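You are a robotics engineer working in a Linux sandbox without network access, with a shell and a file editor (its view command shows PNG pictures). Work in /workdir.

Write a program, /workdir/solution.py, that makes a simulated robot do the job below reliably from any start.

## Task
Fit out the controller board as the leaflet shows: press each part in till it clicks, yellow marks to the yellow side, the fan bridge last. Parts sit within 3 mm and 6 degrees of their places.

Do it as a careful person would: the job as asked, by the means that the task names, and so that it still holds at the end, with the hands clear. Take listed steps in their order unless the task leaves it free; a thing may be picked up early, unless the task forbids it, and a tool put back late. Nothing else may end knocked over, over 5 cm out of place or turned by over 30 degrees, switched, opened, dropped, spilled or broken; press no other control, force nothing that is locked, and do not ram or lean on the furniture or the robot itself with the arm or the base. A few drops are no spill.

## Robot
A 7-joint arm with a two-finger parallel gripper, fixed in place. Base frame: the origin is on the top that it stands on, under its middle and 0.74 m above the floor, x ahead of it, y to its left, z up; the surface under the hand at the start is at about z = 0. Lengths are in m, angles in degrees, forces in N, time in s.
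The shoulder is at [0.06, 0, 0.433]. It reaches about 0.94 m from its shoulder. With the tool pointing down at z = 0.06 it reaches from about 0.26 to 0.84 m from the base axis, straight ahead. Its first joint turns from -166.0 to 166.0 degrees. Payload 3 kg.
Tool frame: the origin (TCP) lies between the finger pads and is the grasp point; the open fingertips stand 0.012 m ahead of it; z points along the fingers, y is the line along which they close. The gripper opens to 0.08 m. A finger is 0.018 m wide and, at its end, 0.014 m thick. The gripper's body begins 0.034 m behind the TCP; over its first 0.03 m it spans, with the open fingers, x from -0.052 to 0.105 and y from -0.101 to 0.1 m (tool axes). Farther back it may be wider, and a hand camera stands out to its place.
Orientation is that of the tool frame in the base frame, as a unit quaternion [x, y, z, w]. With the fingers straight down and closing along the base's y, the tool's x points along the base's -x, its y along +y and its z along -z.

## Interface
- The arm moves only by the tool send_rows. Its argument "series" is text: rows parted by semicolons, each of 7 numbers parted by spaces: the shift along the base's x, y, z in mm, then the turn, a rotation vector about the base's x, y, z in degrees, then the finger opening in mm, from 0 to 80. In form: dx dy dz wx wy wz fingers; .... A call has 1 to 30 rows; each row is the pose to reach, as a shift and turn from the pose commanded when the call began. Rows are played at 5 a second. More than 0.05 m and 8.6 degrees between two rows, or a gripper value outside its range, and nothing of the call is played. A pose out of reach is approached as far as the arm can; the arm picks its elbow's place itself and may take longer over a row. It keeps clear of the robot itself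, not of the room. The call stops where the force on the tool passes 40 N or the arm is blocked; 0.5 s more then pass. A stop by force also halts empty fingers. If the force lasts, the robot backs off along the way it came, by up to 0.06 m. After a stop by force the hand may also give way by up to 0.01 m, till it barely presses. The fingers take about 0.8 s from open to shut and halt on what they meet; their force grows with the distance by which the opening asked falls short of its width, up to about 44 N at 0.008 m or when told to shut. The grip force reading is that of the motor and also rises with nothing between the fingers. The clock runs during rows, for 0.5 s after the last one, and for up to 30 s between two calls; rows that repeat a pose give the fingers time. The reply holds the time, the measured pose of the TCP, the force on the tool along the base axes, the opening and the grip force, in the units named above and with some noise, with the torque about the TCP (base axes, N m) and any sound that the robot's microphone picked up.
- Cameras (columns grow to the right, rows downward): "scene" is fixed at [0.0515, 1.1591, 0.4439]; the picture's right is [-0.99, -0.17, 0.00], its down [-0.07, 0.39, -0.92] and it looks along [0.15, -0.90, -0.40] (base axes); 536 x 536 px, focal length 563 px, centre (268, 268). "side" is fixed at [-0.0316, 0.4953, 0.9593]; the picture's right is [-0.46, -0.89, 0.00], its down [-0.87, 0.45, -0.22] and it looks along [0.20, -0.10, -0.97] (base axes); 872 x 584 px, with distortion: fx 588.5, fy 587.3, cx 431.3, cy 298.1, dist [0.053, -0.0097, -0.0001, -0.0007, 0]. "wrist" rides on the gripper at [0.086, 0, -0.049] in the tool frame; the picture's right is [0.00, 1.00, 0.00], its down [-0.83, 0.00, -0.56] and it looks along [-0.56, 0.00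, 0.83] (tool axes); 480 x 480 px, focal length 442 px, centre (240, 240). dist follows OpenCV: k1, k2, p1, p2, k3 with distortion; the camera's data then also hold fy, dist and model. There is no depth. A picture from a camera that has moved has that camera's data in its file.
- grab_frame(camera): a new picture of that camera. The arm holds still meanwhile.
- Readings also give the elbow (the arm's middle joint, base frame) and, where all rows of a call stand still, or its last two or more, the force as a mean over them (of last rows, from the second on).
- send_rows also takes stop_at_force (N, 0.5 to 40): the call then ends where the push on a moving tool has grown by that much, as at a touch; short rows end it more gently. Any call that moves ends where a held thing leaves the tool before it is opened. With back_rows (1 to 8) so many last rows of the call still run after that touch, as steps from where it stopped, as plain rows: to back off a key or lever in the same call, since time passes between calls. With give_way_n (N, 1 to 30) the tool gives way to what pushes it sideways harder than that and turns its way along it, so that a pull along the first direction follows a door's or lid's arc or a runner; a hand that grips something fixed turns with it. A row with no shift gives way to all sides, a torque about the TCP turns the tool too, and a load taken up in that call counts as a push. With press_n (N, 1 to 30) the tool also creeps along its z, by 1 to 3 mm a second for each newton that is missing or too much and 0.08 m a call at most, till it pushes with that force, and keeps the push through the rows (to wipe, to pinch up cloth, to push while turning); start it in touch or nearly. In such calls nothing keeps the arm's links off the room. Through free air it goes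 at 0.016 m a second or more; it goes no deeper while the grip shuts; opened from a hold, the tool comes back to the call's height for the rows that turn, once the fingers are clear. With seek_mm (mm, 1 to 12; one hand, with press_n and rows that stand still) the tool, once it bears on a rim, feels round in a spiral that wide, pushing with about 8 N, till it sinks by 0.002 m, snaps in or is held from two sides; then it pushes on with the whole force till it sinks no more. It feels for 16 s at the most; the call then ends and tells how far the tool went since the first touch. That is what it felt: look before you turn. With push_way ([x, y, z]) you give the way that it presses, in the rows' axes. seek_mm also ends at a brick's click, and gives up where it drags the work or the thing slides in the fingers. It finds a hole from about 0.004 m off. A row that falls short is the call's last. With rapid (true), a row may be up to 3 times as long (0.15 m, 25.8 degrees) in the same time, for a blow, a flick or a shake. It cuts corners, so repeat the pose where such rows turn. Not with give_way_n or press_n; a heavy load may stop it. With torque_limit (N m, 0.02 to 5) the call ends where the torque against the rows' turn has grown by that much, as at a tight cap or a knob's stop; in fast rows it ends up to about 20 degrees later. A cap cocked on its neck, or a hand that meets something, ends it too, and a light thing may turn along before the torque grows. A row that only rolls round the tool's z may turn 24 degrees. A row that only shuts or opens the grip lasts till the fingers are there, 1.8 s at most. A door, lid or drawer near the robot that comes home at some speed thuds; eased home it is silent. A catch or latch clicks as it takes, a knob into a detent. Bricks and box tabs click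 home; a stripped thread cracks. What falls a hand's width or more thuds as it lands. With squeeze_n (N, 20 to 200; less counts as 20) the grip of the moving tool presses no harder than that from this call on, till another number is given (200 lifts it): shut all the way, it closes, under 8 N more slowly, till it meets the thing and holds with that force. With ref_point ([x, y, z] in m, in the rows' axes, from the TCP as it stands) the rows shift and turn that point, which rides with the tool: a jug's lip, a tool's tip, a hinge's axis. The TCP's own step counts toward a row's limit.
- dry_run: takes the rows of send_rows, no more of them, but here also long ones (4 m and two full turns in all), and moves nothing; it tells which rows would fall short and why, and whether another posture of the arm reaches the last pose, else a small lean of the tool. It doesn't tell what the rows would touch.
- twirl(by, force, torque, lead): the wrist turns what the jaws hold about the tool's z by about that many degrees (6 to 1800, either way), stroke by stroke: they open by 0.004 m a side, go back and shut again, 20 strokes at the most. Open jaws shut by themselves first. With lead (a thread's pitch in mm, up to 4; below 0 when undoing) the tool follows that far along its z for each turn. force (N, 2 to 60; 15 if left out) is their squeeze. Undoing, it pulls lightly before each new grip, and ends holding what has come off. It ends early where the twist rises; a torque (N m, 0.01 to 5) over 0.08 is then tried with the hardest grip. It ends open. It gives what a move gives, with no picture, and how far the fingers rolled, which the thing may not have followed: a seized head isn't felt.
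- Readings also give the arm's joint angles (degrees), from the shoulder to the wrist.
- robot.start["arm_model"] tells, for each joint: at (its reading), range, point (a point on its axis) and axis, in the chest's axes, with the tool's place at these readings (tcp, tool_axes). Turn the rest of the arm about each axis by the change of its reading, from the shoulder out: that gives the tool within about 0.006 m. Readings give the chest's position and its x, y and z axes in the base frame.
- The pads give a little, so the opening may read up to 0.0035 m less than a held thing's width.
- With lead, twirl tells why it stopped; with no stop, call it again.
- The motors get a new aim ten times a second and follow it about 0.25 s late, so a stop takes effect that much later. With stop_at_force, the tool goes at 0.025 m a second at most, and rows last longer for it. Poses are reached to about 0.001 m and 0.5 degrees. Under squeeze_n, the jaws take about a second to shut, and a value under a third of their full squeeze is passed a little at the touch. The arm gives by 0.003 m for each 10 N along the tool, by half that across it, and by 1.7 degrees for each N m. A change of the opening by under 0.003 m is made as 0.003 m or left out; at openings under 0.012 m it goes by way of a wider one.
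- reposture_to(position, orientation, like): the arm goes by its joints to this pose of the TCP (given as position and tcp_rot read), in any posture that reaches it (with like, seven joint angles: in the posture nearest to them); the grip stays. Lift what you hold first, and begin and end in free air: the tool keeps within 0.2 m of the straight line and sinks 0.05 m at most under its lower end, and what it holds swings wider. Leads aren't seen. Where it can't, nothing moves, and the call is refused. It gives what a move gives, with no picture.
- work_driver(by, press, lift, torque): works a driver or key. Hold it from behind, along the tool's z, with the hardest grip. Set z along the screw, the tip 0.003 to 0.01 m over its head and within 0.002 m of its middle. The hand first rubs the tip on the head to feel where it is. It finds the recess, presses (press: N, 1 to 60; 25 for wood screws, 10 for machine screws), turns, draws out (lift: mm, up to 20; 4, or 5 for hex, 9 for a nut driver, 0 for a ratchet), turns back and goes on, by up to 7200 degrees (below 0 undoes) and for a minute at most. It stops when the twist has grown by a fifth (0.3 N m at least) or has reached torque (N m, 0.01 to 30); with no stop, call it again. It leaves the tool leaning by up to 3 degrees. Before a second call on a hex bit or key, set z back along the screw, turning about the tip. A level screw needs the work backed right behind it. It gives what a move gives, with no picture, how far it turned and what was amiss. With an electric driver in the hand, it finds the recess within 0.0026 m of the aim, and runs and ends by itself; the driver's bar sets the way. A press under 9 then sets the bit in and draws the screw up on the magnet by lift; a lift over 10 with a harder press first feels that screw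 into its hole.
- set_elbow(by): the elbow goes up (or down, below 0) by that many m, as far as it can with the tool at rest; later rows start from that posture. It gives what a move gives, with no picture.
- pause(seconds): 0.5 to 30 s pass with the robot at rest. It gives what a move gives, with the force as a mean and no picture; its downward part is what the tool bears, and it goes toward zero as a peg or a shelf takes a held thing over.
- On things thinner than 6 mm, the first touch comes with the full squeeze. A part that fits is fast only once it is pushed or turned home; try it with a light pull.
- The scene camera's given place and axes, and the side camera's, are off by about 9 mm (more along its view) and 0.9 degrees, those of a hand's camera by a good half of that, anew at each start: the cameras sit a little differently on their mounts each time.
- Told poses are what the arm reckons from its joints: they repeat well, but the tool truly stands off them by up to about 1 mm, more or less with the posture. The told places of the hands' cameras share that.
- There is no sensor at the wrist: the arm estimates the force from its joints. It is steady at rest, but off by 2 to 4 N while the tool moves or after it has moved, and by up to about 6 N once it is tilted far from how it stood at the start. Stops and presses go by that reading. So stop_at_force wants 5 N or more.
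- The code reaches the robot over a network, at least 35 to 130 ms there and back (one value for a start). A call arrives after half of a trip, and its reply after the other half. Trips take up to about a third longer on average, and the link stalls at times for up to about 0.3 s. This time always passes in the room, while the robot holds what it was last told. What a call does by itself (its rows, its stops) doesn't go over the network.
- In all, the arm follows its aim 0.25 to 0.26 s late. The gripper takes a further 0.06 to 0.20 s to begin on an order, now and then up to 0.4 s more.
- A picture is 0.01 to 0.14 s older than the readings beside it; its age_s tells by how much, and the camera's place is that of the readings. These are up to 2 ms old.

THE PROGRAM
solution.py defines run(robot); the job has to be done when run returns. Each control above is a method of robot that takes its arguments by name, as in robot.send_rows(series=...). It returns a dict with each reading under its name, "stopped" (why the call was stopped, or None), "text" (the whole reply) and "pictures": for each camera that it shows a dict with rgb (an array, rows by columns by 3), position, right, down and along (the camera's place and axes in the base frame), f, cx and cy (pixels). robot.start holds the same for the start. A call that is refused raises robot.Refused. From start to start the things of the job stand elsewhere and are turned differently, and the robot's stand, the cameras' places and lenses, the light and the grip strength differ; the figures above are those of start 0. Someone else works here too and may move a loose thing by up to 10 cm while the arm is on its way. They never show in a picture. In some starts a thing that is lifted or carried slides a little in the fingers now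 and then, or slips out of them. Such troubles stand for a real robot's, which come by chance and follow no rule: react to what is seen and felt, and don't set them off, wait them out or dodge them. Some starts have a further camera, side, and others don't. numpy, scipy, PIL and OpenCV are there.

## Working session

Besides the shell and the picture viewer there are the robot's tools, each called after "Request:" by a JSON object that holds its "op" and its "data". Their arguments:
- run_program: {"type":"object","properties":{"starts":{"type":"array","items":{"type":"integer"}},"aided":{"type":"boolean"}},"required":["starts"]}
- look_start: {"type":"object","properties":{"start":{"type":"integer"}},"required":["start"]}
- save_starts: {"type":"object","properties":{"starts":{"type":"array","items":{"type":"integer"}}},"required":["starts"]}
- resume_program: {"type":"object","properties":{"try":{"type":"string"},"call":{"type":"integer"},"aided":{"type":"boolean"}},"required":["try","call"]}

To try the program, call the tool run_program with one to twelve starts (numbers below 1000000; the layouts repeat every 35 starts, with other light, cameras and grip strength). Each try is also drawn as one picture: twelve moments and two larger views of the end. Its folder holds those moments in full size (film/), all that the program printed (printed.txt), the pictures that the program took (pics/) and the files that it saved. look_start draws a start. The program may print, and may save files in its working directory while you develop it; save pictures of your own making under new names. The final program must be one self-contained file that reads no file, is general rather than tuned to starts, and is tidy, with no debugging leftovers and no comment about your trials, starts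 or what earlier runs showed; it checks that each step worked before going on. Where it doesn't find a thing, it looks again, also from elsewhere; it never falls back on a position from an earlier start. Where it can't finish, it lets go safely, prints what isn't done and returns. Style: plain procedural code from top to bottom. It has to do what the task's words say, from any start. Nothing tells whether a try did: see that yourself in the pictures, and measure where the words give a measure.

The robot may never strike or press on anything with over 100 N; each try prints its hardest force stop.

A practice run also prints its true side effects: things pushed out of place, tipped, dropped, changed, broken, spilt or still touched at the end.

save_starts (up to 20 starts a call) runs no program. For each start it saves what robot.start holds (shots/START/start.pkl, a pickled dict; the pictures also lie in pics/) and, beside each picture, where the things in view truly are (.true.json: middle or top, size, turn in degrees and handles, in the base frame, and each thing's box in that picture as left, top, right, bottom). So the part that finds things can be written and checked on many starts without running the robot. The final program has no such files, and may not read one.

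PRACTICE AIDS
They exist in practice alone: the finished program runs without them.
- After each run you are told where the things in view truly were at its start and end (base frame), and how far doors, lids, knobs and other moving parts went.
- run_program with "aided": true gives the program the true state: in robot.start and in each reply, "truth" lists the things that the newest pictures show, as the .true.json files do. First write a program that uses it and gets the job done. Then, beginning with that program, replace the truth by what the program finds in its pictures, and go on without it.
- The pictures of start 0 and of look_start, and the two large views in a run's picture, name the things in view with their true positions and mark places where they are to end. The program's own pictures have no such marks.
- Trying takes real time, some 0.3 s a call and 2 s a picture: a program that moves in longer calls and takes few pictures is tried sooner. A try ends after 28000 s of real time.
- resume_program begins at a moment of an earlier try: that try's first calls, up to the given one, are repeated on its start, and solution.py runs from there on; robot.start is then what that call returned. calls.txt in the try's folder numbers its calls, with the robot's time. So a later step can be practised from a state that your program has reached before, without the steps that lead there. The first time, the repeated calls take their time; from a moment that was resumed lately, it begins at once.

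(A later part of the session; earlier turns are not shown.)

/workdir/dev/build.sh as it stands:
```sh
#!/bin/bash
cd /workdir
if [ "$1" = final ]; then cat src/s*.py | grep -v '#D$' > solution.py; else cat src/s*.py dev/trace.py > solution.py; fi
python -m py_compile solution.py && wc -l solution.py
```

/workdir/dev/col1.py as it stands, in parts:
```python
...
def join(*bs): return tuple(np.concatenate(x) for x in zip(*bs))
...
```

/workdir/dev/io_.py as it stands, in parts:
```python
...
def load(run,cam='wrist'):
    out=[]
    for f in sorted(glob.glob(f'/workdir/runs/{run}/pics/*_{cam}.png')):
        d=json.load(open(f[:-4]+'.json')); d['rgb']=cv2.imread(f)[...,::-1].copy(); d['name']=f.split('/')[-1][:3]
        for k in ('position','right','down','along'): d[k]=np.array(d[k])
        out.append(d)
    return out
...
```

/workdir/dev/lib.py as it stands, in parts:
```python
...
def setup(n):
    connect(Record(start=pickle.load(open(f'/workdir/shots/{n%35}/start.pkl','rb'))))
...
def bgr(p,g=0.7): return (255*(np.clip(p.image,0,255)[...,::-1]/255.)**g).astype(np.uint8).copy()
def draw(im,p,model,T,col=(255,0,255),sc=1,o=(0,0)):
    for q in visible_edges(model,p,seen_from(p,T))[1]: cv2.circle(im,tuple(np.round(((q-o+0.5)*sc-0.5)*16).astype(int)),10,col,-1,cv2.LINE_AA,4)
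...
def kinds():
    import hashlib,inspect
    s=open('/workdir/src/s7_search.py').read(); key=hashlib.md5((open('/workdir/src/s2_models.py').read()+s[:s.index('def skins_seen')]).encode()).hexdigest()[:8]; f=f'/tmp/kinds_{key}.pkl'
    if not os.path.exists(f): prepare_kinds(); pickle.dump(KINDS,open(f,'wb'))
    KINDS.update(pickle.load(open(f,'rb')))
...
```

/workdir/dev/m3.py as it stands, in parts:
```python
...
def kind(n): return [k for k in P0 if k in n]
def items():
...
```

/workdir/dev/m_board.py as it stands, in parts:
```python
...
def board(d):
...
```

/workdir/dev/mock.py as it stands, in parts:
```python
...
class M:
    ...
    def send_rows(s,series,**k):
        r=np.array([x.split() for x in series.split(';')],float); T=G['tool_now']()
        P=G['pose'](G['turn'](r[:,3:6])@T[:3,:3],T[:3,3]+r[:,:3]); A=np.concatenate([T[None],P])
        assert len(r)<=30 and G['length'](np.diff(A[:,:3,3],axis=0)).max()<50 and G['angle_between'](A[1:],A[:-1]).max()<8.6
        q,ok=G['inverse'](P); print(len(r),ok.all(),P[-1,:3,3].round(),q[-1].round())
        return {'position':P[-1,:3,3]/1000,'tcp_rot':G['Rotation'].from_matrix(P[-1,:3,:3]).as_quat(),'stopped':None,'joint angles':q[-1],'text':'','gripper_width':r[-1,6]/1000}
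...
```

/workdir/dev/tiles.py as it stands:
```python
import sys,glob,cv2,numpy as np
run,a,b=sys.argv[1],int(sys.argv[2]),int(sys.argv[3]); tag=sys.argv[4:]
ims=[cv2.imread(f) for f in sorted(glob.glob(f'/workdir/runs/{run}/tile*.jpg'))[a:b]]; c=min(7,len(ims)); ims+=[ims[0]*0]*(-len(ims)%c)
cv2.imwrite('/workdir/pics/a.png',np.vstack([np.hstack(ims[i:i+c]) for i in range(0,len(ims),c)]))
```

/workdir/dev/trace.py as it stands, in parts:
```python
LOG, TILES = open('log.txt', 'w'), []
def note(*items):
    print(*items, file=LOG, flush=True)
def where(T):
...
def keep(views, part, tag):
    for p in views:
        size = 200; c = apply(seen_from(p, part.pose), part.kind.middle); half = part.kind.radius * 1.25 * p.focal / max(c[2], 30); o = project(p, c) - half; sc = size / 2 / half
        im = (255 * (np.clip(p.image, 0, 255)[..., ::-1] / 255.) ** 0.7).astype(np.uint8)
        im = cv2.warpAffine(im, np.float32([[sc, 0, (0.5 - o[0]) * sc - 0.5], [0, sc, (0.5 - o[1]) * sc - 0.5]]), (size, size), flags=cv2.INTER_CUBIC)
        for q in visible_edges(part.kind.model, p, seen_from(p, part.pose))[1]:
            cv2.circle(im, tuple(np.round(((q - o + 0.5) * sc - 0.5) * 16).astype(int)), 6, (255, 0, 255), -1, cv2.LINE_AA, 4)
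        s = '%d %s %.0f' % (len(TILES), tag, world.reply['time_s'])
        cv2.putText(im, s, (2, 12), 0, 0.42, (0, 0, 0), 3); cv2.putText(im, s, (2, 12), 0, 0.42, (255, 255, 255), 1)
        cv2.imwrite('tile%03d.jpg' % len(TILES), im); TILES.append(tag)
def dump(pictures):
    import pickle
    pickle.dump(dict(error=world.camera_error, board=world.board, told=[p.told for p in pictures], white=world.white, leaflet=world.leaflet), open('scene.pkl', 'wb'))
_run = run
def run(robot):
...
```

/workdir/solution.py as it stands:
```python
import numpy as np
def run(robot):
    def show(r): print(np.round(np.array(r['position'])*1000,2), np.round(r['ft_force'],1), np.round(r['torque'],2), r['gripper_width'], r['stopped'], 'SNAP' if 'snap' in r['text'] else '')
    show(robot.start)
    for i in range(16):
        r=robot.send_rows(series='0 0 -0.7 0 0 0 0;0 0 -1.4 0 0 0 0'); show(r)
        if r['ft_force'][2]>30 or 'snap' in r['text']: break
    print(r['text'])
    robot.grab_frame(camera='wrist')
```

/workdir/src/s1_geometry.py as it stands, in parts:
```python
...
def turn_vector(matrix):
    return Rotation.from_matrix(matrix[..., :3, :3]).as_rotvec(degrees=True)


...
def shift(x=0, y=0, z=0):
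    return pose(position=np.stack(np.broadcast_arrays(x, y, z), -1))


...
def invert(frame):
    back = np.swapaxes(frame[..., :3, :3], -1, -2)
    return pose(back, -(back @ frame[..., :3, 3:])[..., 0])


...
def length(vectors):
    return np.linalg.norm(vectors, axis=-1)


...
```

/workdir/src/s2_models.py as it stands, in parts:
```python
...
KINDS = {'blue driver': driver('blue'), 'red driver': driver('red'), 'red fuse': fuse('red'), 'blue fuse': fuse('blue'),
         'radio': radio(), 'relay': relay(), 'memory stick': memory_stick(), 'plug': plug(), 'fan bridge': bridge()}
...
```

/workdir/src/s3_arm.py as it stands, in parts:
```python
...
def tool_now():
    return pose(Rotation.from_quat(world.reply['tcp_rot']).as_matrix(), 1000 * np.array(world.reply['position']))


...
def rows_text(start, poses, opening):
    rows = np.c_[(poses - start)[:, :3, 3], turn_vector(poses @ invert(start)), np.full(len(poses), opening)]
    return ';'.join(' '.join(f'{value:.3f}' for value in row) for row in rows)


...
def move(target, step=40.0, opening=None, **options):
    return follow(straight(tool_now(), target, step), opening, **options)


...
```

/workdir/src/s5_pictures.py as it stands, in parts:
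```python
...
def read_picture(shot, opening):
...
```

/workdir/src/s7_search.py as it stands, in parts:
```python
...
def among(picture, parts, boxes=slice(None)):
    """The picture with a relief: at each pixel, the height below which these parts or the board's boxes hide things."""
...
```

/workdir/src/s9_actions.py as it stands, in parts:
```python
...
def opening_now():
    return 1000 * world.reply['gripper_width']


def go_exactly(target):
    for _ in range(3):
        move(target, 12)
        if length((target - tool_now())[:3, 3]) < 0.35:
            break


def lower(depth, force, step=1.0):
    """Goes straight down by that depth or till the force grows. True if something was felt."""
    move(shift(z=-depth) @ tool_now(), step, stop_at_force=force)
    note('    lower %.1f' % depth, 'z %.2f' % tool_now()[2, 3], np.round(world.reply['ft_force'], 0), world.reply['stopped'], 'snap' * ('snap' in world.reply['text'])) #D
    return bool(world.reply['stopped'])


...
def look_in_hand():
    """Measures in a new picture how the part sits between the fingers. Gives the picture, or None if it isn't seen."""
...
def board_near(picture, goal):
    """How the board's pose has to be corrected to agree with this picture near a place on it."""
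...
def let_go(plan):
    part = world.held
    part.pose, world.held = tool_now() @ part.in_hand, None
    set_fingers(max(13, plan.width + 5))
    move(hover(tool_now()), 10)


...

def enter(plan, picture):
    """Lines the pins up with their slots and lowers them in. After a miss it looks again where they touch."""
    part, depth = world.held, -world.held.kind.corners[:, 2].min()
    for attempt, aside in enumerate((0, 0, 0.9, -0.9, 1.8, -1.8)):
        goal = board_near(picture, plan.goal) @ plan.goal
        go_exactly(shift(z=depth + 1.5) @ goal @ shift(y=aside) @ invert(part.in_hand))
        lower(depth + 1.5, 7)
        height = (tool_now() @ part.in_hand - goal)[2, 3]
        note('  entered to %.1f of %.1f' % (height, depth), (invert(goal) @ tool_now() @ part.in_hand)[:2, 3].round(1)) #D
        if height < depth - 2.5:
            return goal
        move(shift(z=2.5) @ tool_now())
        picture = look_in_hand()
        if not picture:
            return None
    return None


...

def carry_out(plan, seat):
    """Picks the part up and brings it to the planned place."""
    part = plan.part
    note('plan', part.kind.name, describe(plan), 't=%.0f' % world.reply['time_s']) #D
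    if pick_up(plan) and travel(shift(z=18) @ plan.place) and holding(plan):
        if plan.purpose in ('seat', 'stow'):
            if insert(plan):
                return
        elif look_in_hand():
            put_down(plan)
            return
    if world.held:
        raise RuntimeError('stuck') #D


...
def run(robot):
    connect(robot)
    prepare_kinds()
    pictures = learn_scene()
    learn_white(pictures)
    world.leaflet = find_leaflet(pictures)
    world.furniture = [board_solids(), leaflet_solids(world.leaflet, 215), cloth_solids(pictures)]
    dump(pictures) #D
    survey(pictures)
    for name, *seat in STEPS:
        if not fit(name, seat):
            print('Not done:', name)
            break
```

```bash
cd /workdir && python - <<'E'
p='/workdir/dev/trace.py'; s=open(p).read()
s=s.replace("_run = run","""_take, SHOTS = take_picture, []
def take_picture():
    import pickle, sys
    picture = _take()
    f = sys._getframe(1); loc = f.f_locals
    st = {k: v for k, v in vars(world).items() if k not in ('robot', 'parts', 'held', 'reply')}
    st['reply'] = {k: v for k, v in world.reply.items() if k not in ('pictures', 'truth')}
    st['parts'] = [{**{k: v for k, v in vars(p).items() if k not in ('views', 'kind')}, 'kind': p.kind.name, 'held': p is world.held, 'this': p is loc.get('part')} for p in world.parts]
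    st['caller'] = f.f_code.co_name; st['told'] = picture.told
    pickle.dump(st, open('state%03d.pkl' % len(SHOTS), 'wb')); SHOTS.append(0)
    return picture
_run = run""")
s=s.replace("""s = '%d %s %.0f' % (len(TILES), tag, world.reply['time_s'])""","""s = '%d %s p%d' % (len(TILES), tag, len(SHOTS) - 1)""")
s=s.replace("""    print(*items, file=LOG, flush=True)""","""    print(*items, '[p%d t%d]' % (len(SHOTS) - 1, len(TILES)) if str(items[0]).startswith(('plan', '  seen', '  check', '  in hand', '!')) else '', file=LOG, flush=True)""")
open(p,'w').write(s)
open('/workdir/dev/lib.py','a').write('''
def restore(run,i):
    """State at picture i of a run; gives (picture, the part in question)."""
    import json
    setup(int(run.split('start')[1])); st=pickle.load(open(f'/workdir/runs/{run}/state{i:03d}.pkl','rb'))
    parts=st.pop('parts'); vars(world).update(st); world.parts=[Record(**{**p,'kind':KINDS[p['kind']]}) for p in parts]
    world.held=([p for p in world.parts if p.held]+[None])[0]
    return picture_of(run,i),([p for p in world.parts if p.this]+[world.held])[0]
def picture_of(run,i):
    import json
    st=pickle.load(open(f'/workdir/runs/{run}/state{i:03d}.pkl','rb'))
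    f=sorted(glob.glob(f'/workdir/runs/{run}/pics/*_wrist.png'),key=lambda f:int(os.path.basename(f).split('_')[0]))[1+i]
    d=json.load(open(f[:-4]+'.json')); d['rgb']=cv2.imread(f)[...,::-1].copy()
    assert length(1000*np.array(d['position'])-st['told'][:3,3])<0.5
    return read_picture(d,1000*st['reply']['gripper_width'])
def sheet(ims,c=7):
    ims=list(ims); c=min(c,len(ims)); ims+=[ims[0]*0]*(-len(ims)%c)
    cv2.imwrite('/workdir/pics/a.png',np.vstack([np.hstack(ims[i:i+c]) for i in range(0,len(ims),c)]))
''')
p='/workdir/src/s9_actions.py'; s=open(p).read()
a=s.index('def enter(plan'); b=s.index('def carry_out')
s=s[:a]+'''def press_down(limit=32):
    """Presses down step by step till a click is heard (True) or the force reaches the limit."""
    start, rest = tool_now(), world.reply['ft_force'][2]
    for _ in range(12):
        world.reply = world.robot.send_rows(series=rows_text(start, shift(z=[-1.2, -2.4]) @ start, world.opening))
        note('    press', (tool_now() - start)[:3, 3].round(1), np.round(world.reply['ft_force'], 0), opening_now(), 'snap' * ('snap' in world.reply['text'])) #D
        if 'snap' in world.reply['text']:
            return True
        if world.reply['stopped'] or world.reply['ft_force'][2] - rest > limit or (start - tool_now())[2, 3] > 14:
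            break
    return False


def insert(plan):
    part, depth = world.held, -world.held.kind.corners[:, 2].min()
    go_exactly(shift(z=depth + 4) @ plan.goal @ invert(part.in_hand))
    for aside in (0, 0, 0.9, -0.9):
        picture = look_in_hand()
        if not picture:
            return False
        goal = board_near(picture, plan.goal) @ plan.goal
        go_exactly(shift(z=depth + 1.5) @ goal @ shift(y=aside) @ invert(part.in_hand))
        note('  above', (invert(goal) @ tool_now() @ part.in_hand)[:3, 3].round(1), depth) #D
        clicked = press_down(32 if plan.purpose == 'seat' else 8)
        height = (tool_now() @ part.in_hand - goal)[2, 3]
        note('  pressed to %.1f' % height, clicked, 'width %.1f' % opening_now()) #D
        move(shift(z=0.3) @ tool_now())
        if clicked or plan.purpose == 'stow' and height < depth - 2.5:
            let_go(plan)
            part.pose, part.sure, part.seated = plan.goal, True, clicked
            return True
        move(shift(z=depth + 4 - height) @ tool_now())
    return False


'''+s[b:]
s=s.replace("world.reply['stopped'], 'snap' * ('snap' in world.reply['text'])) #D","bool(world.reply['stopped']), 'snap' * ('snap' in world.reply['text'])) #D")
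s=s.replace("""            print('Not done:', name)
            break""","""            print('Not done:', name)""")
open(p,'w').write(s)
E
grep -n "commanded pose" -r /workdir/runs/011_start2/printed.txt | head -3; dev/build.sh
```

```text
52:n=2 dt=1.3 t+0.8 [ 77.6 462.6 119.8] [17.6 -7.4 44.8] [ 0.    0.02 -0.  ] stopped in row 1: the arm was blocked (arm near the robot's body); the commanded pose is now the measured one [0.6, -0.3, 0.0] 0.0 28.3 ['stops so far: 1', "stopped in row 1: the arm was blocked (arm near the robot's body); the commanded pose is now the measured one"]
53:n=8 dt=2.5 t+2.1 [ 60.9 469.6  14.6] [ 0.9 -0.4  6.6] [0. 0. 0.] stopped in row 8: the force on the tool changed by as much as was asked; the commanded pose now lies on the row's line, as far along as the tool got [0.7, 0.0, 0.2] 0.0 28.9 ['stops so far: 1', "stopped in row 8: the force on the tool changed by as much as was asked; the commanded pose now lies on the row's line, as far along as the tool got"]
54:tilt-25 t=80 [ 60.9 469.6  14.6] [0.7, 0.0, 0.2] 0.0 28.9 stopped in row 8: the force on the tool changed by as much as was asked; the commanded pose now lies on the row's line, as far along as the tool got ['stops so far: 1', "stopped in row 8: the force on the tool changed by as much as was asked; the commanded pose now lies on the row's line, as far along as the tool got"]
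1560 solution.py
```

```bash
cd /workdir && python - <<'E'
p='/workdir/src/s9_actions.py'; s=open(p).read()
a=s.index('def press_down'); b=s.index('def insert')
s=s[:a]+'''def press_down(limit):
    """Presses down step by step till a click is heard (True) or the force reaches the limit, then eases off."""
    start, rest, asked, clicked = tool_now(), world.reply['ft_force'][2], 0, False
    while not clicked and asked < 30 and world.reply['ft_force'][2] - rest < limit and (start - tool_now())[2, 3] < 14:
        if not move(shift(z=-2) @ tool_now(), 1.01):
            return 'snap' in world.reply['text']
        asked, clicked = asked + 2, 'snap' in world.reply['text']
        note('    press', (tool_now() - start)[:3, 3].round(1), np.round(world.reply['ft_force'], 0), round(opening_now(), 1), 'snap' * clicked) #D
    move(shift(z=asked - (start - tool_now())[2, 3]) @ tool_now())
    return clicked


'''+s[b:]
s=s.replace("        move(shift(z=0.3) @ tool_now())\n","")
open(p,'w').write(s)
E
dev/build.sh
```

```text
1558 solution.py
```

Request:
{"op": "run_program", "data": {"starts": [2,0], "aided": true}}

```text
start 2: the program ran to its end; ended at 444 s after 295 calls; force stops 0; side effects: fuse blue is still touched; picture: runs/020_start2/film.png
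truly, at the start (base frame, m): blue stepper driver middle [0.13, 0.626, 0.011], turned 140.0 degrees; blue stepper driver middle [0.142, 0.419, 0.019], turned 153.0 degrees; blue stepper driver middle [0.147, 0.694, 0.019], turned -62.0 degrees; red stepper driver middle [0.337, 0.781, 0.008], turned -175.0 degrees; red blade fuse middle [0.381, 0.534, 0.003], turned -51.0 degrees; blue blade fuse middle [0.286, 0.67, 0.015], turned 25.0 degrees; grey relay middle [0.245, 0.315, 0.03], turned -90.0 degrees; silver radio module middle [0.287, 0.274, 0.02], turned 107.0 degrees; green terminal plug middle [0.322, 0.207, 0.019], turned 60.0 degrees; green terminal plug middle [0.303, 0.154, 0.011], turned 150.0 degrees; purple memory stick middle [0.215, 0.208, 0.031], turned -90.0 degrees; orange fan bridge middle [0.334, 0.655, 0.03], turned -90.0 degrees; controller board middle [0.24, 0.47, 0.029], turned -90.0 degrees; controller kit board middle [0.25, 0.47, 0.011], turned -90.0 degrees; leaflet middle [0.533, 0.477, 0.133], turned -93.0 degrees
truly, at the end (base frame, m): blue stepper driver middle [0.13, 0.627, 0.011], turned 141.0 degrees; blue stepper driver middle [0.272, 0.491, 0.04], turned -90.0 degrees; blue stepper driver middle [0.272, 0.531, 0.04], turned -90.0 degrees; red stepper driver middle [0.337, 0.781, 0.008], turned -175.0 degrees; red blade fuse middle [0.381, 0.534, 0.003], turned -51.0 degrees; blue blade fuse middle [0.23, 0.498, 0.056], turned 90.0 degrees; grey relay middle [0.245, 0.315, 0.03], turned -90.0 degrees; silver radio module middle [0.287, 0.274, 0.02], turned 107.0 degrees; green terminal plug middle [0.323, 0.207, 0.019], turned 60.0 degrees; green terminal plug middle [0.303, 0.154, 0.011], turned 150.0 degrees; purple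 memory stick middle [0.215, 0.208, 0.031], turned -90.0 degrees; orange fan bridge middle [0.334, 0.655, 0.03], turned -90.0 degrees; controller board middle [0.24, 0.471, 0.029], turned -90.0 degrees; controller kit board middle [0.25, 0.47, 0.011], turned -90.0 degrees; leaflet middle [0.533, 0.477, 0.133], turned -93.0 degrees; blue cloth middle [0.264, 0.915, 0.023], its own corners [[0.187, 0.938, 0.001], [0.194, 0.826, 0.007], [0.341, 0.949, 0.001], [0.248, 0.976, 0.018]], 21% lying open
Not done: blue driver
Not done: red driver
Not done: red fuse
CRASH , line 1512, in run
    if not fit(name, seat):
           ~~~^^^^^^^^^^^^
  File "solution.py", line 1496, in fit
    carry_out(plan, seat)
    ~~~~~~~~~^^^^^^^^^^^^
  File "solution.py", line 1480, in carry_out
    raise RuntimeError('stuck') #D
    ^^^^^^^^^^^^^^^^^^^^^^^^^^^
RuntimeError: stuck

seated 2 cpu 64

start 0: the program ran to its end; ended at 232 s after 165 calls; force stops 3, the hardest at 40 N; side effects: fuse red is still touched; picture: runs/020_start0/film.png
truly, at the start (base frame, m): blue stepper driver middle [0.187, 0.666, 0.019], turned 113.0 degrees; blue stepper driver middle [0.123, 0.331, 0.01], turned -85.0 degrees; blue stepper driver middle [0.109, 0.651, 0.007], turned 40.0 degrees; red stepper driver middle [0.251, 0.698, 0.01], turned 162.0 degrees; red blade fuse middle [0.265, 0.538, 0.015], turned -80.0 degrees; blue blade fuse middle [0.377, 0.424, 0.003], turned -156.0 degrees; grey relay middle [0.323, 0.124, 0.02], turned -41.0 degrees; silver radio module middle [0.326, 0.183, 0.02], turned 118.0 degrees; green terminal plug middle [0.283, 0.214, 0.019], turned -137.0 degrees; green terminal plug middle [0.249, 0.128, 0.019], turned 162.0 degrees;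 purple memory stick middle [0.215, 0.108, 0.031], turned -90.0 degrees; orange fan bridge middle [0.334, 0.555, 0.03], turned -90.0 degrees; leaflet middle [0.549, 0.368, 0.133], turned -90.0 degrees; controller board middle [0.24, 0.37, 0.029], turned -90.0 degrees; controller kit board middle [0.25, 0.37, 0.011], turned -90.0 degrees
truly, at the end (base frame, m): blue stepper driver middle [0.187, 0.667, 0.019], turned 113.0 degrees; blue stepper driver middle [0.123, 0.331, 0.01], turned -85.0 degrees; blue stepper driver middle [0.109, 0.651, 0.007], turned 40.0 degrees; red stepper driver middle [0.272, 0.311, 0.04], turned -90.0 degrees; red blade fuse middle [0.228, 0.442, 0.052], turned -89.0 degrees; blue blade fuse middle [0.377, 0.424, 0.003], turned -156.0 degrees; grey relay middle [0.323, 0.124, 0.02], turned -41.0 degrees; silver radio module middle [0.326, 0.183, 0.02], turned 118.0 degrees; green terminal plug middle [0.283, 0.215, 0.019], turned -137.0 degrees; green terminal plug middle [0.249, 0.128, 0.019], turned 162.0 degrees; purple memory stick middle [0.215, 0.108, 0.031], turned -90.0 degrees; orange fan bridge middle [0.334, 0.555, 0.03], turned -90.0 degrees; controller board middle [0.24, 0.371, 0.029], turned -90.0 degrees; controller kit board middle [0.25, 0.37, 0.011], turned -90.0 degrees; leaflet middle [0.549, 0.368, 0.133], turned -90.0 degrees; blue cloth middle [0.263, 0.815, 0.023], its own corners [[0.187, 0.839, 0.001], [0.194, 0.726, 0.007], [0.341, 0.849, 0.001], [0.248, 0.876, 0.018]], 21% lying open
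Not done: blue driver
Not done: blue driver
Not done: blue driver
CRASH , line 1512, in run
    if not fit(name, seat):
           ~~~^^^^^^^^^^^^
  File "solution.py", line 1496, in fit
    carry_out(plan, seat)
    ~~~~~~~~~^^^^^^^^^^^^
  File "solution.py", line 1480, in carry_out
    raise RuntimeError('stuck') #D
    ^^^^^^^^^^^^^^^^^^^^^^^^^^^
RuntimeError: stuck

seated 1 cpu 40
```

```bash
cd /workdir && cat > dev/log.py <<'E'
import sys,re
L=open(f'/workdir/runs/{sys.argv[1]}/log.txt').read().split('\n'); out=[]; pr=[]
a,b=(int(sys.argv[2]),int(sys.argv[3])) if len(sys.argv)>3 else (0,9999)
for l in L:
    if l.startswith('    press'):
        m=re.findall(r'-?\d+\.?\d*',l); pr.append('%s:%s'%(m[2],m[5].rstrip('.'))+('*' if 'snap' in l else '')); last=m; continue
    if pr: out.append('    press '+' '.join(pr)+' xy %s %s F %s %s'%(last[0],last[1],last[3],last[4])); pr=[]
    if l.startswith('  File') or l.startswith('    ~') or l.startswith('    ^'): continue
    out.append(re.sub(r'\s+',' ',l.replace('[ ','[')).strip() if not l.startswith('plan') else l)
print('\n'.join(out[a:b]))
E
python dev/log.py 020_start0; python dev/log.py 020_start2 | grep -v rough
```

```text
rough fan bridge (-184.1 93.9 22.2) tilt 2 2999
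rough plug (245.9 8.0 18.2) tilt 75 465
rough plug (158.9 45.0 18.7) tilt 97 456
rough red fuse (-168.3 28.3 16.8) tilt 91 312
rough red driver (-326.7 16.4 9.7) tilt 105 291
rough blue driver (34.6 -117.8 10.5) tilt 98 260
rough blue fuse (-51.5 137.9 0.8) tilt 63 259
rough blue driver (-284.3 -134.0 9.7) tilt 107 243
rough blue driver (-294.4 -56.3 20.1) tilt 98 207
rough memory stick (264.5 -26.7 20.8) tilt 8 128
rough plug (-68.0 -45.3 27.1) tilt 163 13
rough relay (241.1 88.2 18.6) tilt 93 637
rough radio (186.8 86.9 17.1) tilt 12 437
rough relay (325.9 -107.3 10.3) tilt 34 396
rough relay (481.0 75.7 12.5) tilt 30 226
rough relay (204.2 -106.8 11.2) tilt 50 200
rough radio (-40.0 -9.5 23.8) tilt 176 11
seen blue driver (34.7 -118.0 11.4) tilt 106 merit [56. 39. 12. 54.] [0.27 0.3 0.12 0.26] [p11 t0]
seen relay (43.6 -109.0 21.6) tilt 174 merit [-20. -11. -31. -44.] [0.04 0.04 0.14 0.04] [p11 t2]
seen red driver (-326.3 16.3 10.9) tilt 105 merit [265. 167. 154. 149.] [0.29 0.23 0.15 0.25] [p13 t4]
plan red driver stand w11 o21 c18.9 pick -27 place +64 at (-282.3 -87.2 20.0) tilt 14 t=63 [p13 t6]
check (-326.2 16.3 11.1) tilt 105 moved [0. -0.1 -0. ] 0.0 q 0.28 m 270 [280] [p14 t6]
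lower 2.0 z 18.60 [0. -2. -1.] False
grip 10.6 of 10.6 room 2.9 off [0. -0.1 0.9]
in hand [-0.2 -0. -0.4] [0.2 1.2 -0.1] q 0.39 0.48 m 216 [p15 t7]
lower 6.0 z 38.90 [-0. 1. 1.] True
plan red driver seat w11 o21 c4.4 pick +0 place +0 at (60.0 32.0 34.6) tilt 0 t=95 [p15 t8]
check (-283.0 -88.7 18.3) tilt 0 moved [-2.1 0.7 -0. ] 3.0 q 0.31 m 287 [326] [p16 t8]
lower 2.0 z 36.20 [0. -2. -0.] False
grip 10.6 of 10.6 room 12.3 off [0.3 0.1 -0.2]
in hand [0.6 0.2 0.1] [-0.1 -0.3 -0. ] q 0.25 0.14 m 151 [p17 t9]
board [0.1 -0.3 0.2] [0. 0.1 0. ] q 0.35
above [-0.3 -0.1 7.2] 6.0
    press -1.2:3 -2.2:4 -2.6:11 -3.8:11 -4.7:17 -7.4:13* xy 0.1 0. F 1. -1.
pressed to -0.2 True width 10.6
seen red fuse (-168.1 28.2 13.7) tilt 92 merit [301. 310. 233. 312.] [0.42 0.42 0.27 0.42] [p19 t11]
plan red fuse lay w19 o29 c9.9 pick +0 place +0 at (-162.0 -83.0 14.5) tilt 90 t=137 [p19 t13]
check (-167.8 27.4 14.7) tilt 90 moved [-0.9 -0.3 -0. ] 1.0 q 0.30 m 281 [298] [p20 t13]
lower 2.0 z 25.70 [0. -0. 0.] False
grip 17.6 of 19.0 room 2.0 off [-0.1 -0.3 -0.3]
in hand [-0.7 -0.3 -0.8] [0.1 -1.2 0. ] q 0.30 0.33 m 195 [p21 t14]
lower 6.0 z 24.70 [0. -3. 1.] True
plan red fuse seat w19 o29 c17.0 pick +57 place -33 at (-70.0 -8.0 34.6) tilt 0 t=159 [p21 t15]
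check (-162.1 -82.3 14.8) tilt 90 moved [0.5 -0.8 0. ] 0.0 q 0.43 m 324 [351] [p22 t15]
lower 5.0 z 25.80 [1. -1. -2.] True
grip 17.9 of 19.0 room 1.0 off [-0.2 -0.4 -1. ]
in hand [0.1 0.6 -0.2] [-0.1 1.4 -0.2] q 0.35 0.29 m 266 [p23 t16]
board [-0. 0.1 -0. ] [0. 0.1 -0.1] q 0.40
above [-0.7 0.3 8.3] 6.6
    press -1.6:1 -2.6:3 -2.7:9 -2.8:15 -4.1:16 -5.2:17 -6.1:18 -7.2:22 -9.5:21 -10.:27 -9.9:34 xy 8.2 -0.1 F 7. -10.
pressed to -0.1 False width 17.9
in hand [-0.6 0.2 -0.6] [0. -2.9 -0.1] q 0.22 0.19 m 253 [p24 t18]
board [-0.2 -0.4 -0.1] [0. -0. -0.1] q 0.41
above [0.2 0.5 7.9] 6.6
    press -2.1:-3 -3.6:-2 -6.:-1 -7.4:-1 -10.:0 -10.3:6 -10.4:12 -10.6:17 -11.9:17 -12.6:18 -12.7:25 xy 2.3 0.9 F 2. -6.
pressed to -5.9 False width 17.9
in hand [0.6 -0.5 0.6] [0.2 2.8 0. ] q 0.17 0.16 m 126 [p25 t20]
board [-0.5 -0.4 0.1] [0. 0. -0.] q 0.39
above [-0.5 1.5 8.7] 6.6
    press -2.6:-3 -4.9:-1 -6.4:-2 -8.7:-1 -10.6:-2 -13.:-2 -14.2:-1 xy 0.2 -0.4 F 2. -2.
pressed to -5.5 False width 17.9
in hand [-4.6 0. -4.8] [0.1 15.6 -0.1] q 0.15 0.23 m 96 [p26 t22]
board [-0.5 -0.4 -0.2] [0. 0. -0.] q 0.39
above [-1.1 -0.3 10.7] 6.6
    press -1.:22 -1.5:27 -2.6:30 xy -1. 0.1 F -7. -6.
pressed to 7.4 False width 17.9
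Traceback (most recent call last):
_run(robot)
if not fit(name, seat):
~~~^^^^^^^^^^^^
carry_out(plan, seat)
raise RuntimeError('stuck') #D
RuntimeError: stuck

seen blue driver (-226.4 -88.4 19.3) tilt 99 merit [283. 256. 160. 183.] [0.26 0.14 0.19 0.23] [p11 t0]
plan blue driver stand w14 o24 c14.0 pick -28 place +61 at (-222.0 -87.2 19.4) tilt 14 t=60 [p11 t2]
check (-226.4 -87.7 21.0) tilt 103 moved [0.8 0. 0. ] 5.0 q 0.24 m 145 [223] [p12 t2]
lower 5.0 z 26.30 [1. -1. 5.] False
grip 13.2 of 14.0 room 1.0 off [-1.2 -0.2 -1.8]
in hand [-0.3 -0.4 -0.1] [-0. -0.8 -0.1] q 0.23 0.26 m 136 [p13 t3]
lower 6.0 z 41.20 [-1. -2. 1.] True
plan blue driver seat w11 o21 c4.4 pick +0 place +0 at (-60.0 32.0 34.6) tilt 0 t=91 [p13 t4]
check (-222.2 -91.2 18.3) tilt 0 moved [-3.5 0.2 -0. ] 0.0 q 0.26 m 308 [329] [p14 t4]
lower 2.0 z 37.10 [0. 0. -0.] False
grip 10.8 of 10.6 room 12.3 off [0.1 -0.6 0.7]
in hand [-0.1 -0.1 -0.1] [0.1 -0.2 0. ] q 0.15 0.11 m 107 [p15 t5]
board [-0. 0.2 0.2] [0.1 -0. -0. ] q 0.31
above [-0. -0.2 7.5] 6.0
    press -1.1:1 -1.1:5 -1.2:10 -1.2:14 -1.2:19 -1.5:24 -1.5:28 -2.:32 xy 0.4 1.3 F -2. -8.
pressed to 5.9 False width 10.8
in hand [0.2 0. -0.1] [-0.1 -0.1 0. ] q 0.15 0.10 m 100 [p16 t7]
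board [-0.2 0.1 0. ] [0.2 -0. -0. ] q 0.30
above [0. -0.4 7.1] 6.0
    press -1.2:2 -1.3:9 -1.3:13 -1.3:18 -1.3:21 -1.3:27 -1.4:30 -1.7:34 xy 0.7 1.6 F -4. -10.
pressed to 5.5 False width 10.8
in hand [-0.3 -0.4 -0.4] [0.2 -0.2 -0.1] q 0.15 0.11 m 96 [p17 t9]
board [-0.6 0.2 0. ] [0.2 0. 0. ] q 0.30
above [-0.4 0.7 7.8] 6.0
    press -1.7:2 -2.4:3 -3.1:7 -4.3:10 -4.7:14 -5.2:16 -8.1:16* xy 1.5 0.6 F 4. -4.
pressed to -0.3 True width 10.8
seen blue driver (53.7 -100.1 17.2) tilt 102 merit [137. 129. 97. 34.] [0.22 0.17 0.17 0.2 ] [p19 t11]
plan blue driver lay w20 o30 c10.8 pick -9 place -1 at (-198.0 -81.1 20.7) tilt 103 t=156 [p19 t13]
check (56.8 -98.9 17.2) tilt 102 moved [1.1 -3.1 0. ] 11.0 q 0.21 m 182 [255] [p20 t13]
plan blue driver lay w20 o25 c14.1 pick -9 place -1 at (-186.0 -81.1 20.7) tilt 103 t=165 [p20 t14]
check (57.1 -98.6 17.2) tilt 102 moved [0.3 -0.3 0. ] 0.0 q 0.26 m 200 [274] [p21 t14]
lower 4.7 z 22.40 [1. 1. 1.] False
grip 20.0 of 20.2 room 0.7 off [-0.3 0.1 -2.4]
in hand [-4.9 -0. -3. ] [-0.2 -11.8 0.3] q 0.09 0.14 m 164 [p22 t15]
lower 6.0 z 25.00 [1. 1. 2.] True
plan blue driver stand w14 o24 c15.5 pick +58 place -38 at (-281.7 34.5 18.8) tilt 7 t=196 [p22 t16]
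check (-184.4 -76.0 20.9) tilt 103 moved [4.8 -2.1 -0. ] 6.0 q 0.01 m -305 [] [p23 t16]
seen blue driver (-183.4 -105.8 16.0) tilt 178 merit [105. 76. -8.] [0.23 0.16 0.2 ] [p25 t17]
seen relay (-173.5 -108.3 11.9) tilt 94 merit [33. 20. 21. 24.] [0.09 0.05 0.09 0.09] [p25 t19]
plan blue driver lay w15 o25 c21.5 pick +39 place -36 at (-246.0 -81.2 22.9) tilt 105 t=210 [p25 t21]
check (-183.9 -105.5 16.2) tilt 180 moved [0.1 0.4 0. ] 0.0 q 0.30 m 153 [] [p26 t21]
lower 2.0 z 26.90 [2. 1. 0.] False
grip 14.0 of 15.2 room 12.3 off [0.2 0.4 -0.3]
in hand [0.4 0.6 0.6] [-0. 0.9 -0. ] q 0.25 0.12 m -34 [p27 t22]
lower 6.0 z 32.00 [2. 2. 1.] True
plan blue driver stand w11 o21 c13.7 pick -36 place +62 at (-210.0 -86.6 19.1) tilt 7 t=241 [p27 t23]
check (-247.2 -78.0 23.3) tilt 105 moved [2.6 0.3 0. ] 6.0 q 0.19 m 220 [236] [p28 t23]
lower 5.0 z 26.20 [0. -1. 3.] False
grip 10.8 of 10.6 room 1.0 off [-0.3 0.6 -1.6]
in hand [0.3 -0. -0.1] [0.2 0.4 -0.1] q 0.40 0.22 m 197 [p29 t24]
lower 6.0 z 36.30 [-0. -2. 1.] False
plan blue driver seat w14 o24 c4.0 pick +0 place +0 at (-20.0 32.0 34.6) tilt 0 t=276 [p29 t25]
check (-210.8 -91.8 18.3) tilt 0 moved [-4.9 0.8 0. ] 1.0 q 0.27 m 275 [285] [p30 t25]
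lower 2.0 z 36.90 [1. 1. 1.] False
grip 13.2 of 14.0 room 12.3 off [-0.7 0.7 0.5]
in hand [0.5 0.4 0.2] [0.3 1.5 -0.1] q 0.25 0.26 m 166 [p31 t26]
board [-1.3 0.4 0.2] [0.2 0.2 0.1] q 0.24
above [-0.2 0. 7.4] 6.0
    press -1.3:1 -2.6:4 -3.3:8 -3.3:11 -3.4:16 -3.5:21 -4.:26 -4.5:30 -9.1:24* xy 0.9 0.5 F -0. -6.
pressed to -1.6 True width 13.2
seen red driver (-306.4 98.2 7.1) tilt 95 merit [219. 217. 154. 118.] [0.22 0.16 0.19 0.21] [p33 t28]
seen red fuse (-66.7 143.4 1.7) tilt 92 merit [342. 344. 341.] [0.37 0.37 0.37] [p35 t30]
seen blue fuse (-202.8 44.7 14.6) tilt 90 merit [304. 289. 166. 294.] [0.33 0.33 0.13 0.33] [p37 t32]
plan blue fuse lay w19 o29 c10.6 pick -0 place +0 at (-198.0 -82.9 14.5) tilt 90 t=341 [p37 t34]
check (-202.7 44.4 14.8) tilt 90 moved [-0.3 -0. -0. ] 1.0 q 0.27 m 275 [304] [p38 t34]
lower 2.0 z 26.60 [2. 1. 2.] False
grip 17.6 of 19.0 room 2.0 off [-0.3 0.8 0.5]
in hand [0.2 0.2 0.1] [-0.1 -0. -0.1] q 0.21 0.21 m 215 [p39 t35]
lower 6.0 z 25.80 [2. 1. 1.] True
plan blue fuse seat w19 o29 c22.6 pick -36 place +54 at (-28.0 -8.0 34.6) tilt 0 t=367 [p39 t36]
check (-197.3 -85.5 14.8) tilt 90 moved [-2.2 -0.6 -0. ] 1.0 q 0.28 m 156 [178] [p40 t36]
lower 4.5 z 26.50 [1. -1. 3.] False
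grip 17.6 of 19.0 room 0.5 off [0.3 0.1 -0.9]
in hand [-0.2 0. -0.2] [0. 0.5 -0. ] q 0.10 0.09 m 4 [p41 t37]
board [-0.8 0.6 -0.1] [0.1 0.1 0.1] q 0.36
above [-0.6 -0.6 9.8] 6.6
    press -0.3:22 -1.2:23 -2.7:26 -3.7:28 -7.7:24 -8.:28 -9.7:28 -11.4:29 -13.2:31 -14.5:33 xy -1.1 0.6 F -6. -6.
pressed to -4.6 False width 17.6
in hand [3. -0.1 -2.2] [0. 0.6 -0. ] q 0.24 0.35 m 48 [p42 t39]
board [-0.6 0.4 0.3] [0.2 0.1 0.1] q 0.36
above [0.1 -0.2 8.1] 6.6
    press -2.1:0 -3.3:0 -5.8:0 -8.1:0 -9.4:1 -9.7:6 -9.8:12 -9.9:18 -10.:24 -10.:30 -10.:36 xy -1.4 0.7 F -4. -8.
pressed to -1.6 False width 17.6
in hand [0.1 -0. 0.1] [-0. -0.5 0. ] q 0.31 0.27 m 23 [p43 t41]
board [-0.7 0.6 0. ] [0.1 0.1 0.1] q 0.35
above [-0.4 1.1 8. ] 6.6
    press -1.6:0 -3.:0 -5.3:1 -7.4:2 -8.1:5 -9.3:7 -9.4:13 -9.4:19 -9.4:26 -9.4:32 xy -2.6 -0.1 F -6. -7.
pressed to -0.8 False width 17.6
in hand [-0.1 -0. -0.1] [0. 0.2 -0. ] q 0.33 0.21 m 32 [p44 t43]
board [-0.8 0.7 -0.2] [0.2 0.1 0.1] q 0.36
above [0.3 -0.7 8.1] 6.6
    press -1.9:1 -3.4:1 -5.7:1 -8.2:1 -9.2:3 -9.3:11 -9.3:17 -9.3:24 -9.4:30 -9.4:36 xy -0.8 0.8 F -2. -10.
pressed to -1.2 False width 17.6
Traceback (most recent call last):
_run(robot)
if not fit(name, seat):
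~~~^^^^^^^^^^^^
carry_out(plan, seat)
raise RuntimeError('stuck') #D
RuntimeError: stuck
```

```bash
cd /workdir && python dev/tiles.py 020_start2 28 49 && cp pics/a.png pics/b.png && python dev/tiles.py 020_start0 0 28 && python -c "
import cv2,numpy as np
a=cv2.imread('/workdir/pics/a.png');b=cv2.imread('/workdir/pics/b.png');cv2.imwrite('/workdir/pics/a.png',np.vstack([a,b]))"
```

```text
(no output)
```

View /workdir/pics/a.png

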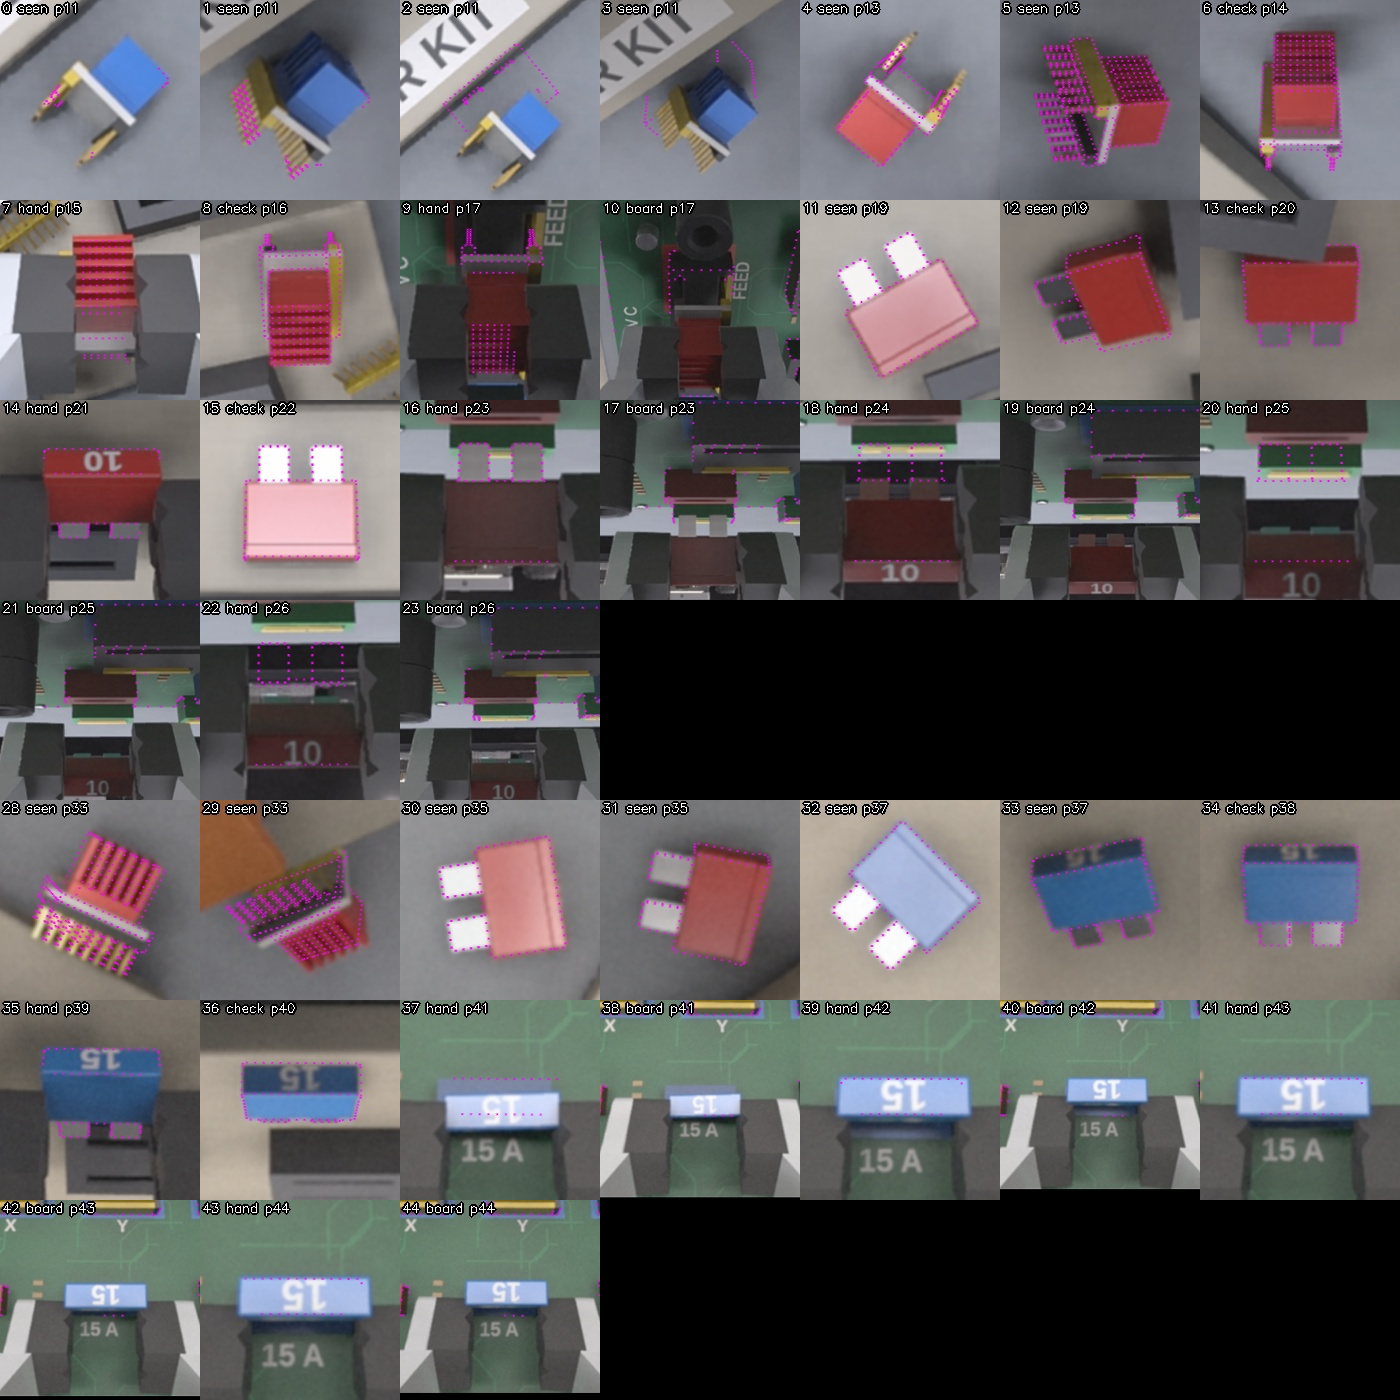

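```bash
cd /workdir/dev && cat > t10.py <<'E'
from lib import *
kinds(); ims=[]
for run,i in [('020_start2',15),('020_start2',16),('020_start2',17),('020_start0',17)]:
    p,part=restore(run,i); import lib
    globals()['take_picture']=lambda:p; lib.take_picture=lambda:p
    look_in_hand(); goal=world.board@shift(-60 if 'start2' in run else 60,32,34.6); g=board_near(p,goal)
    print((invert(g@goal)@part.pose)[:3,3], turn_vector(invert(g@goal)@part.pose))
    sc=3; o=np.array([160,250])
    im=cv2.warpAffine(bgr(p,0.5),np.float32([[sc,0,(0.5-o[0])*sc-0.5],[0,sc,(0.5-o[1])*sc-0.5]]),(480,600),flags=cv2.INTER_CUBIC)
    im2=im.copy(); draw(im2,among(p,[]),part.kind.model,part.pose,sc=sc,o=o); draw(im2,among(p,world.parts,slice(0)),BOARD,g@world.board,col=(0,255,255),sc=sc,o=o)
    ims.append(np.vstack([im,im2]))
sheet(ims,4)
E
python t10.py
```

```text
  in hand [-0.1 -0.1 -0.1] [ 0.1 -0.2  0. ] q 0.15 0.11 m 107
  board [-0.   0.2  0.2] [ 0.1 -0.  -0. ] q 0.31
[-0.73  0.81  9.87] [ 0.01  0.4  -0.12]
  in hand [ 0.2  0.  -0.1] [-0.1 -0.1  0. ] q 0.15 0.10 m 100
  board [-0.2  0.1  0. ] [ 0.2 -0.  -0. ] q 0.30
[ 0.5  -1.02  9.7 ] [-0.25 -0.17  0.34]
  in hand [-0.3 -0.4 -0.4] [ 0.2 -0.2 -0.1] q 0.15 0.11 m 96
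  board [-0.6  0.2  0. ] [0.2 0.  0. ] q 0.30
[-0.21  0.69  9.84] [0.12 0.38 0.37]
  in hand [0.6 0.2 0.1] [-0.1 -0.3 -0. ] q 0.25 0.14 m 151
  board [ 0.1 -0.3  0.2] [0.  0.1 0. ] q 0.35
[ 0.16 -0.11  9.46] [ 0.02  0.2  -0.01]
```

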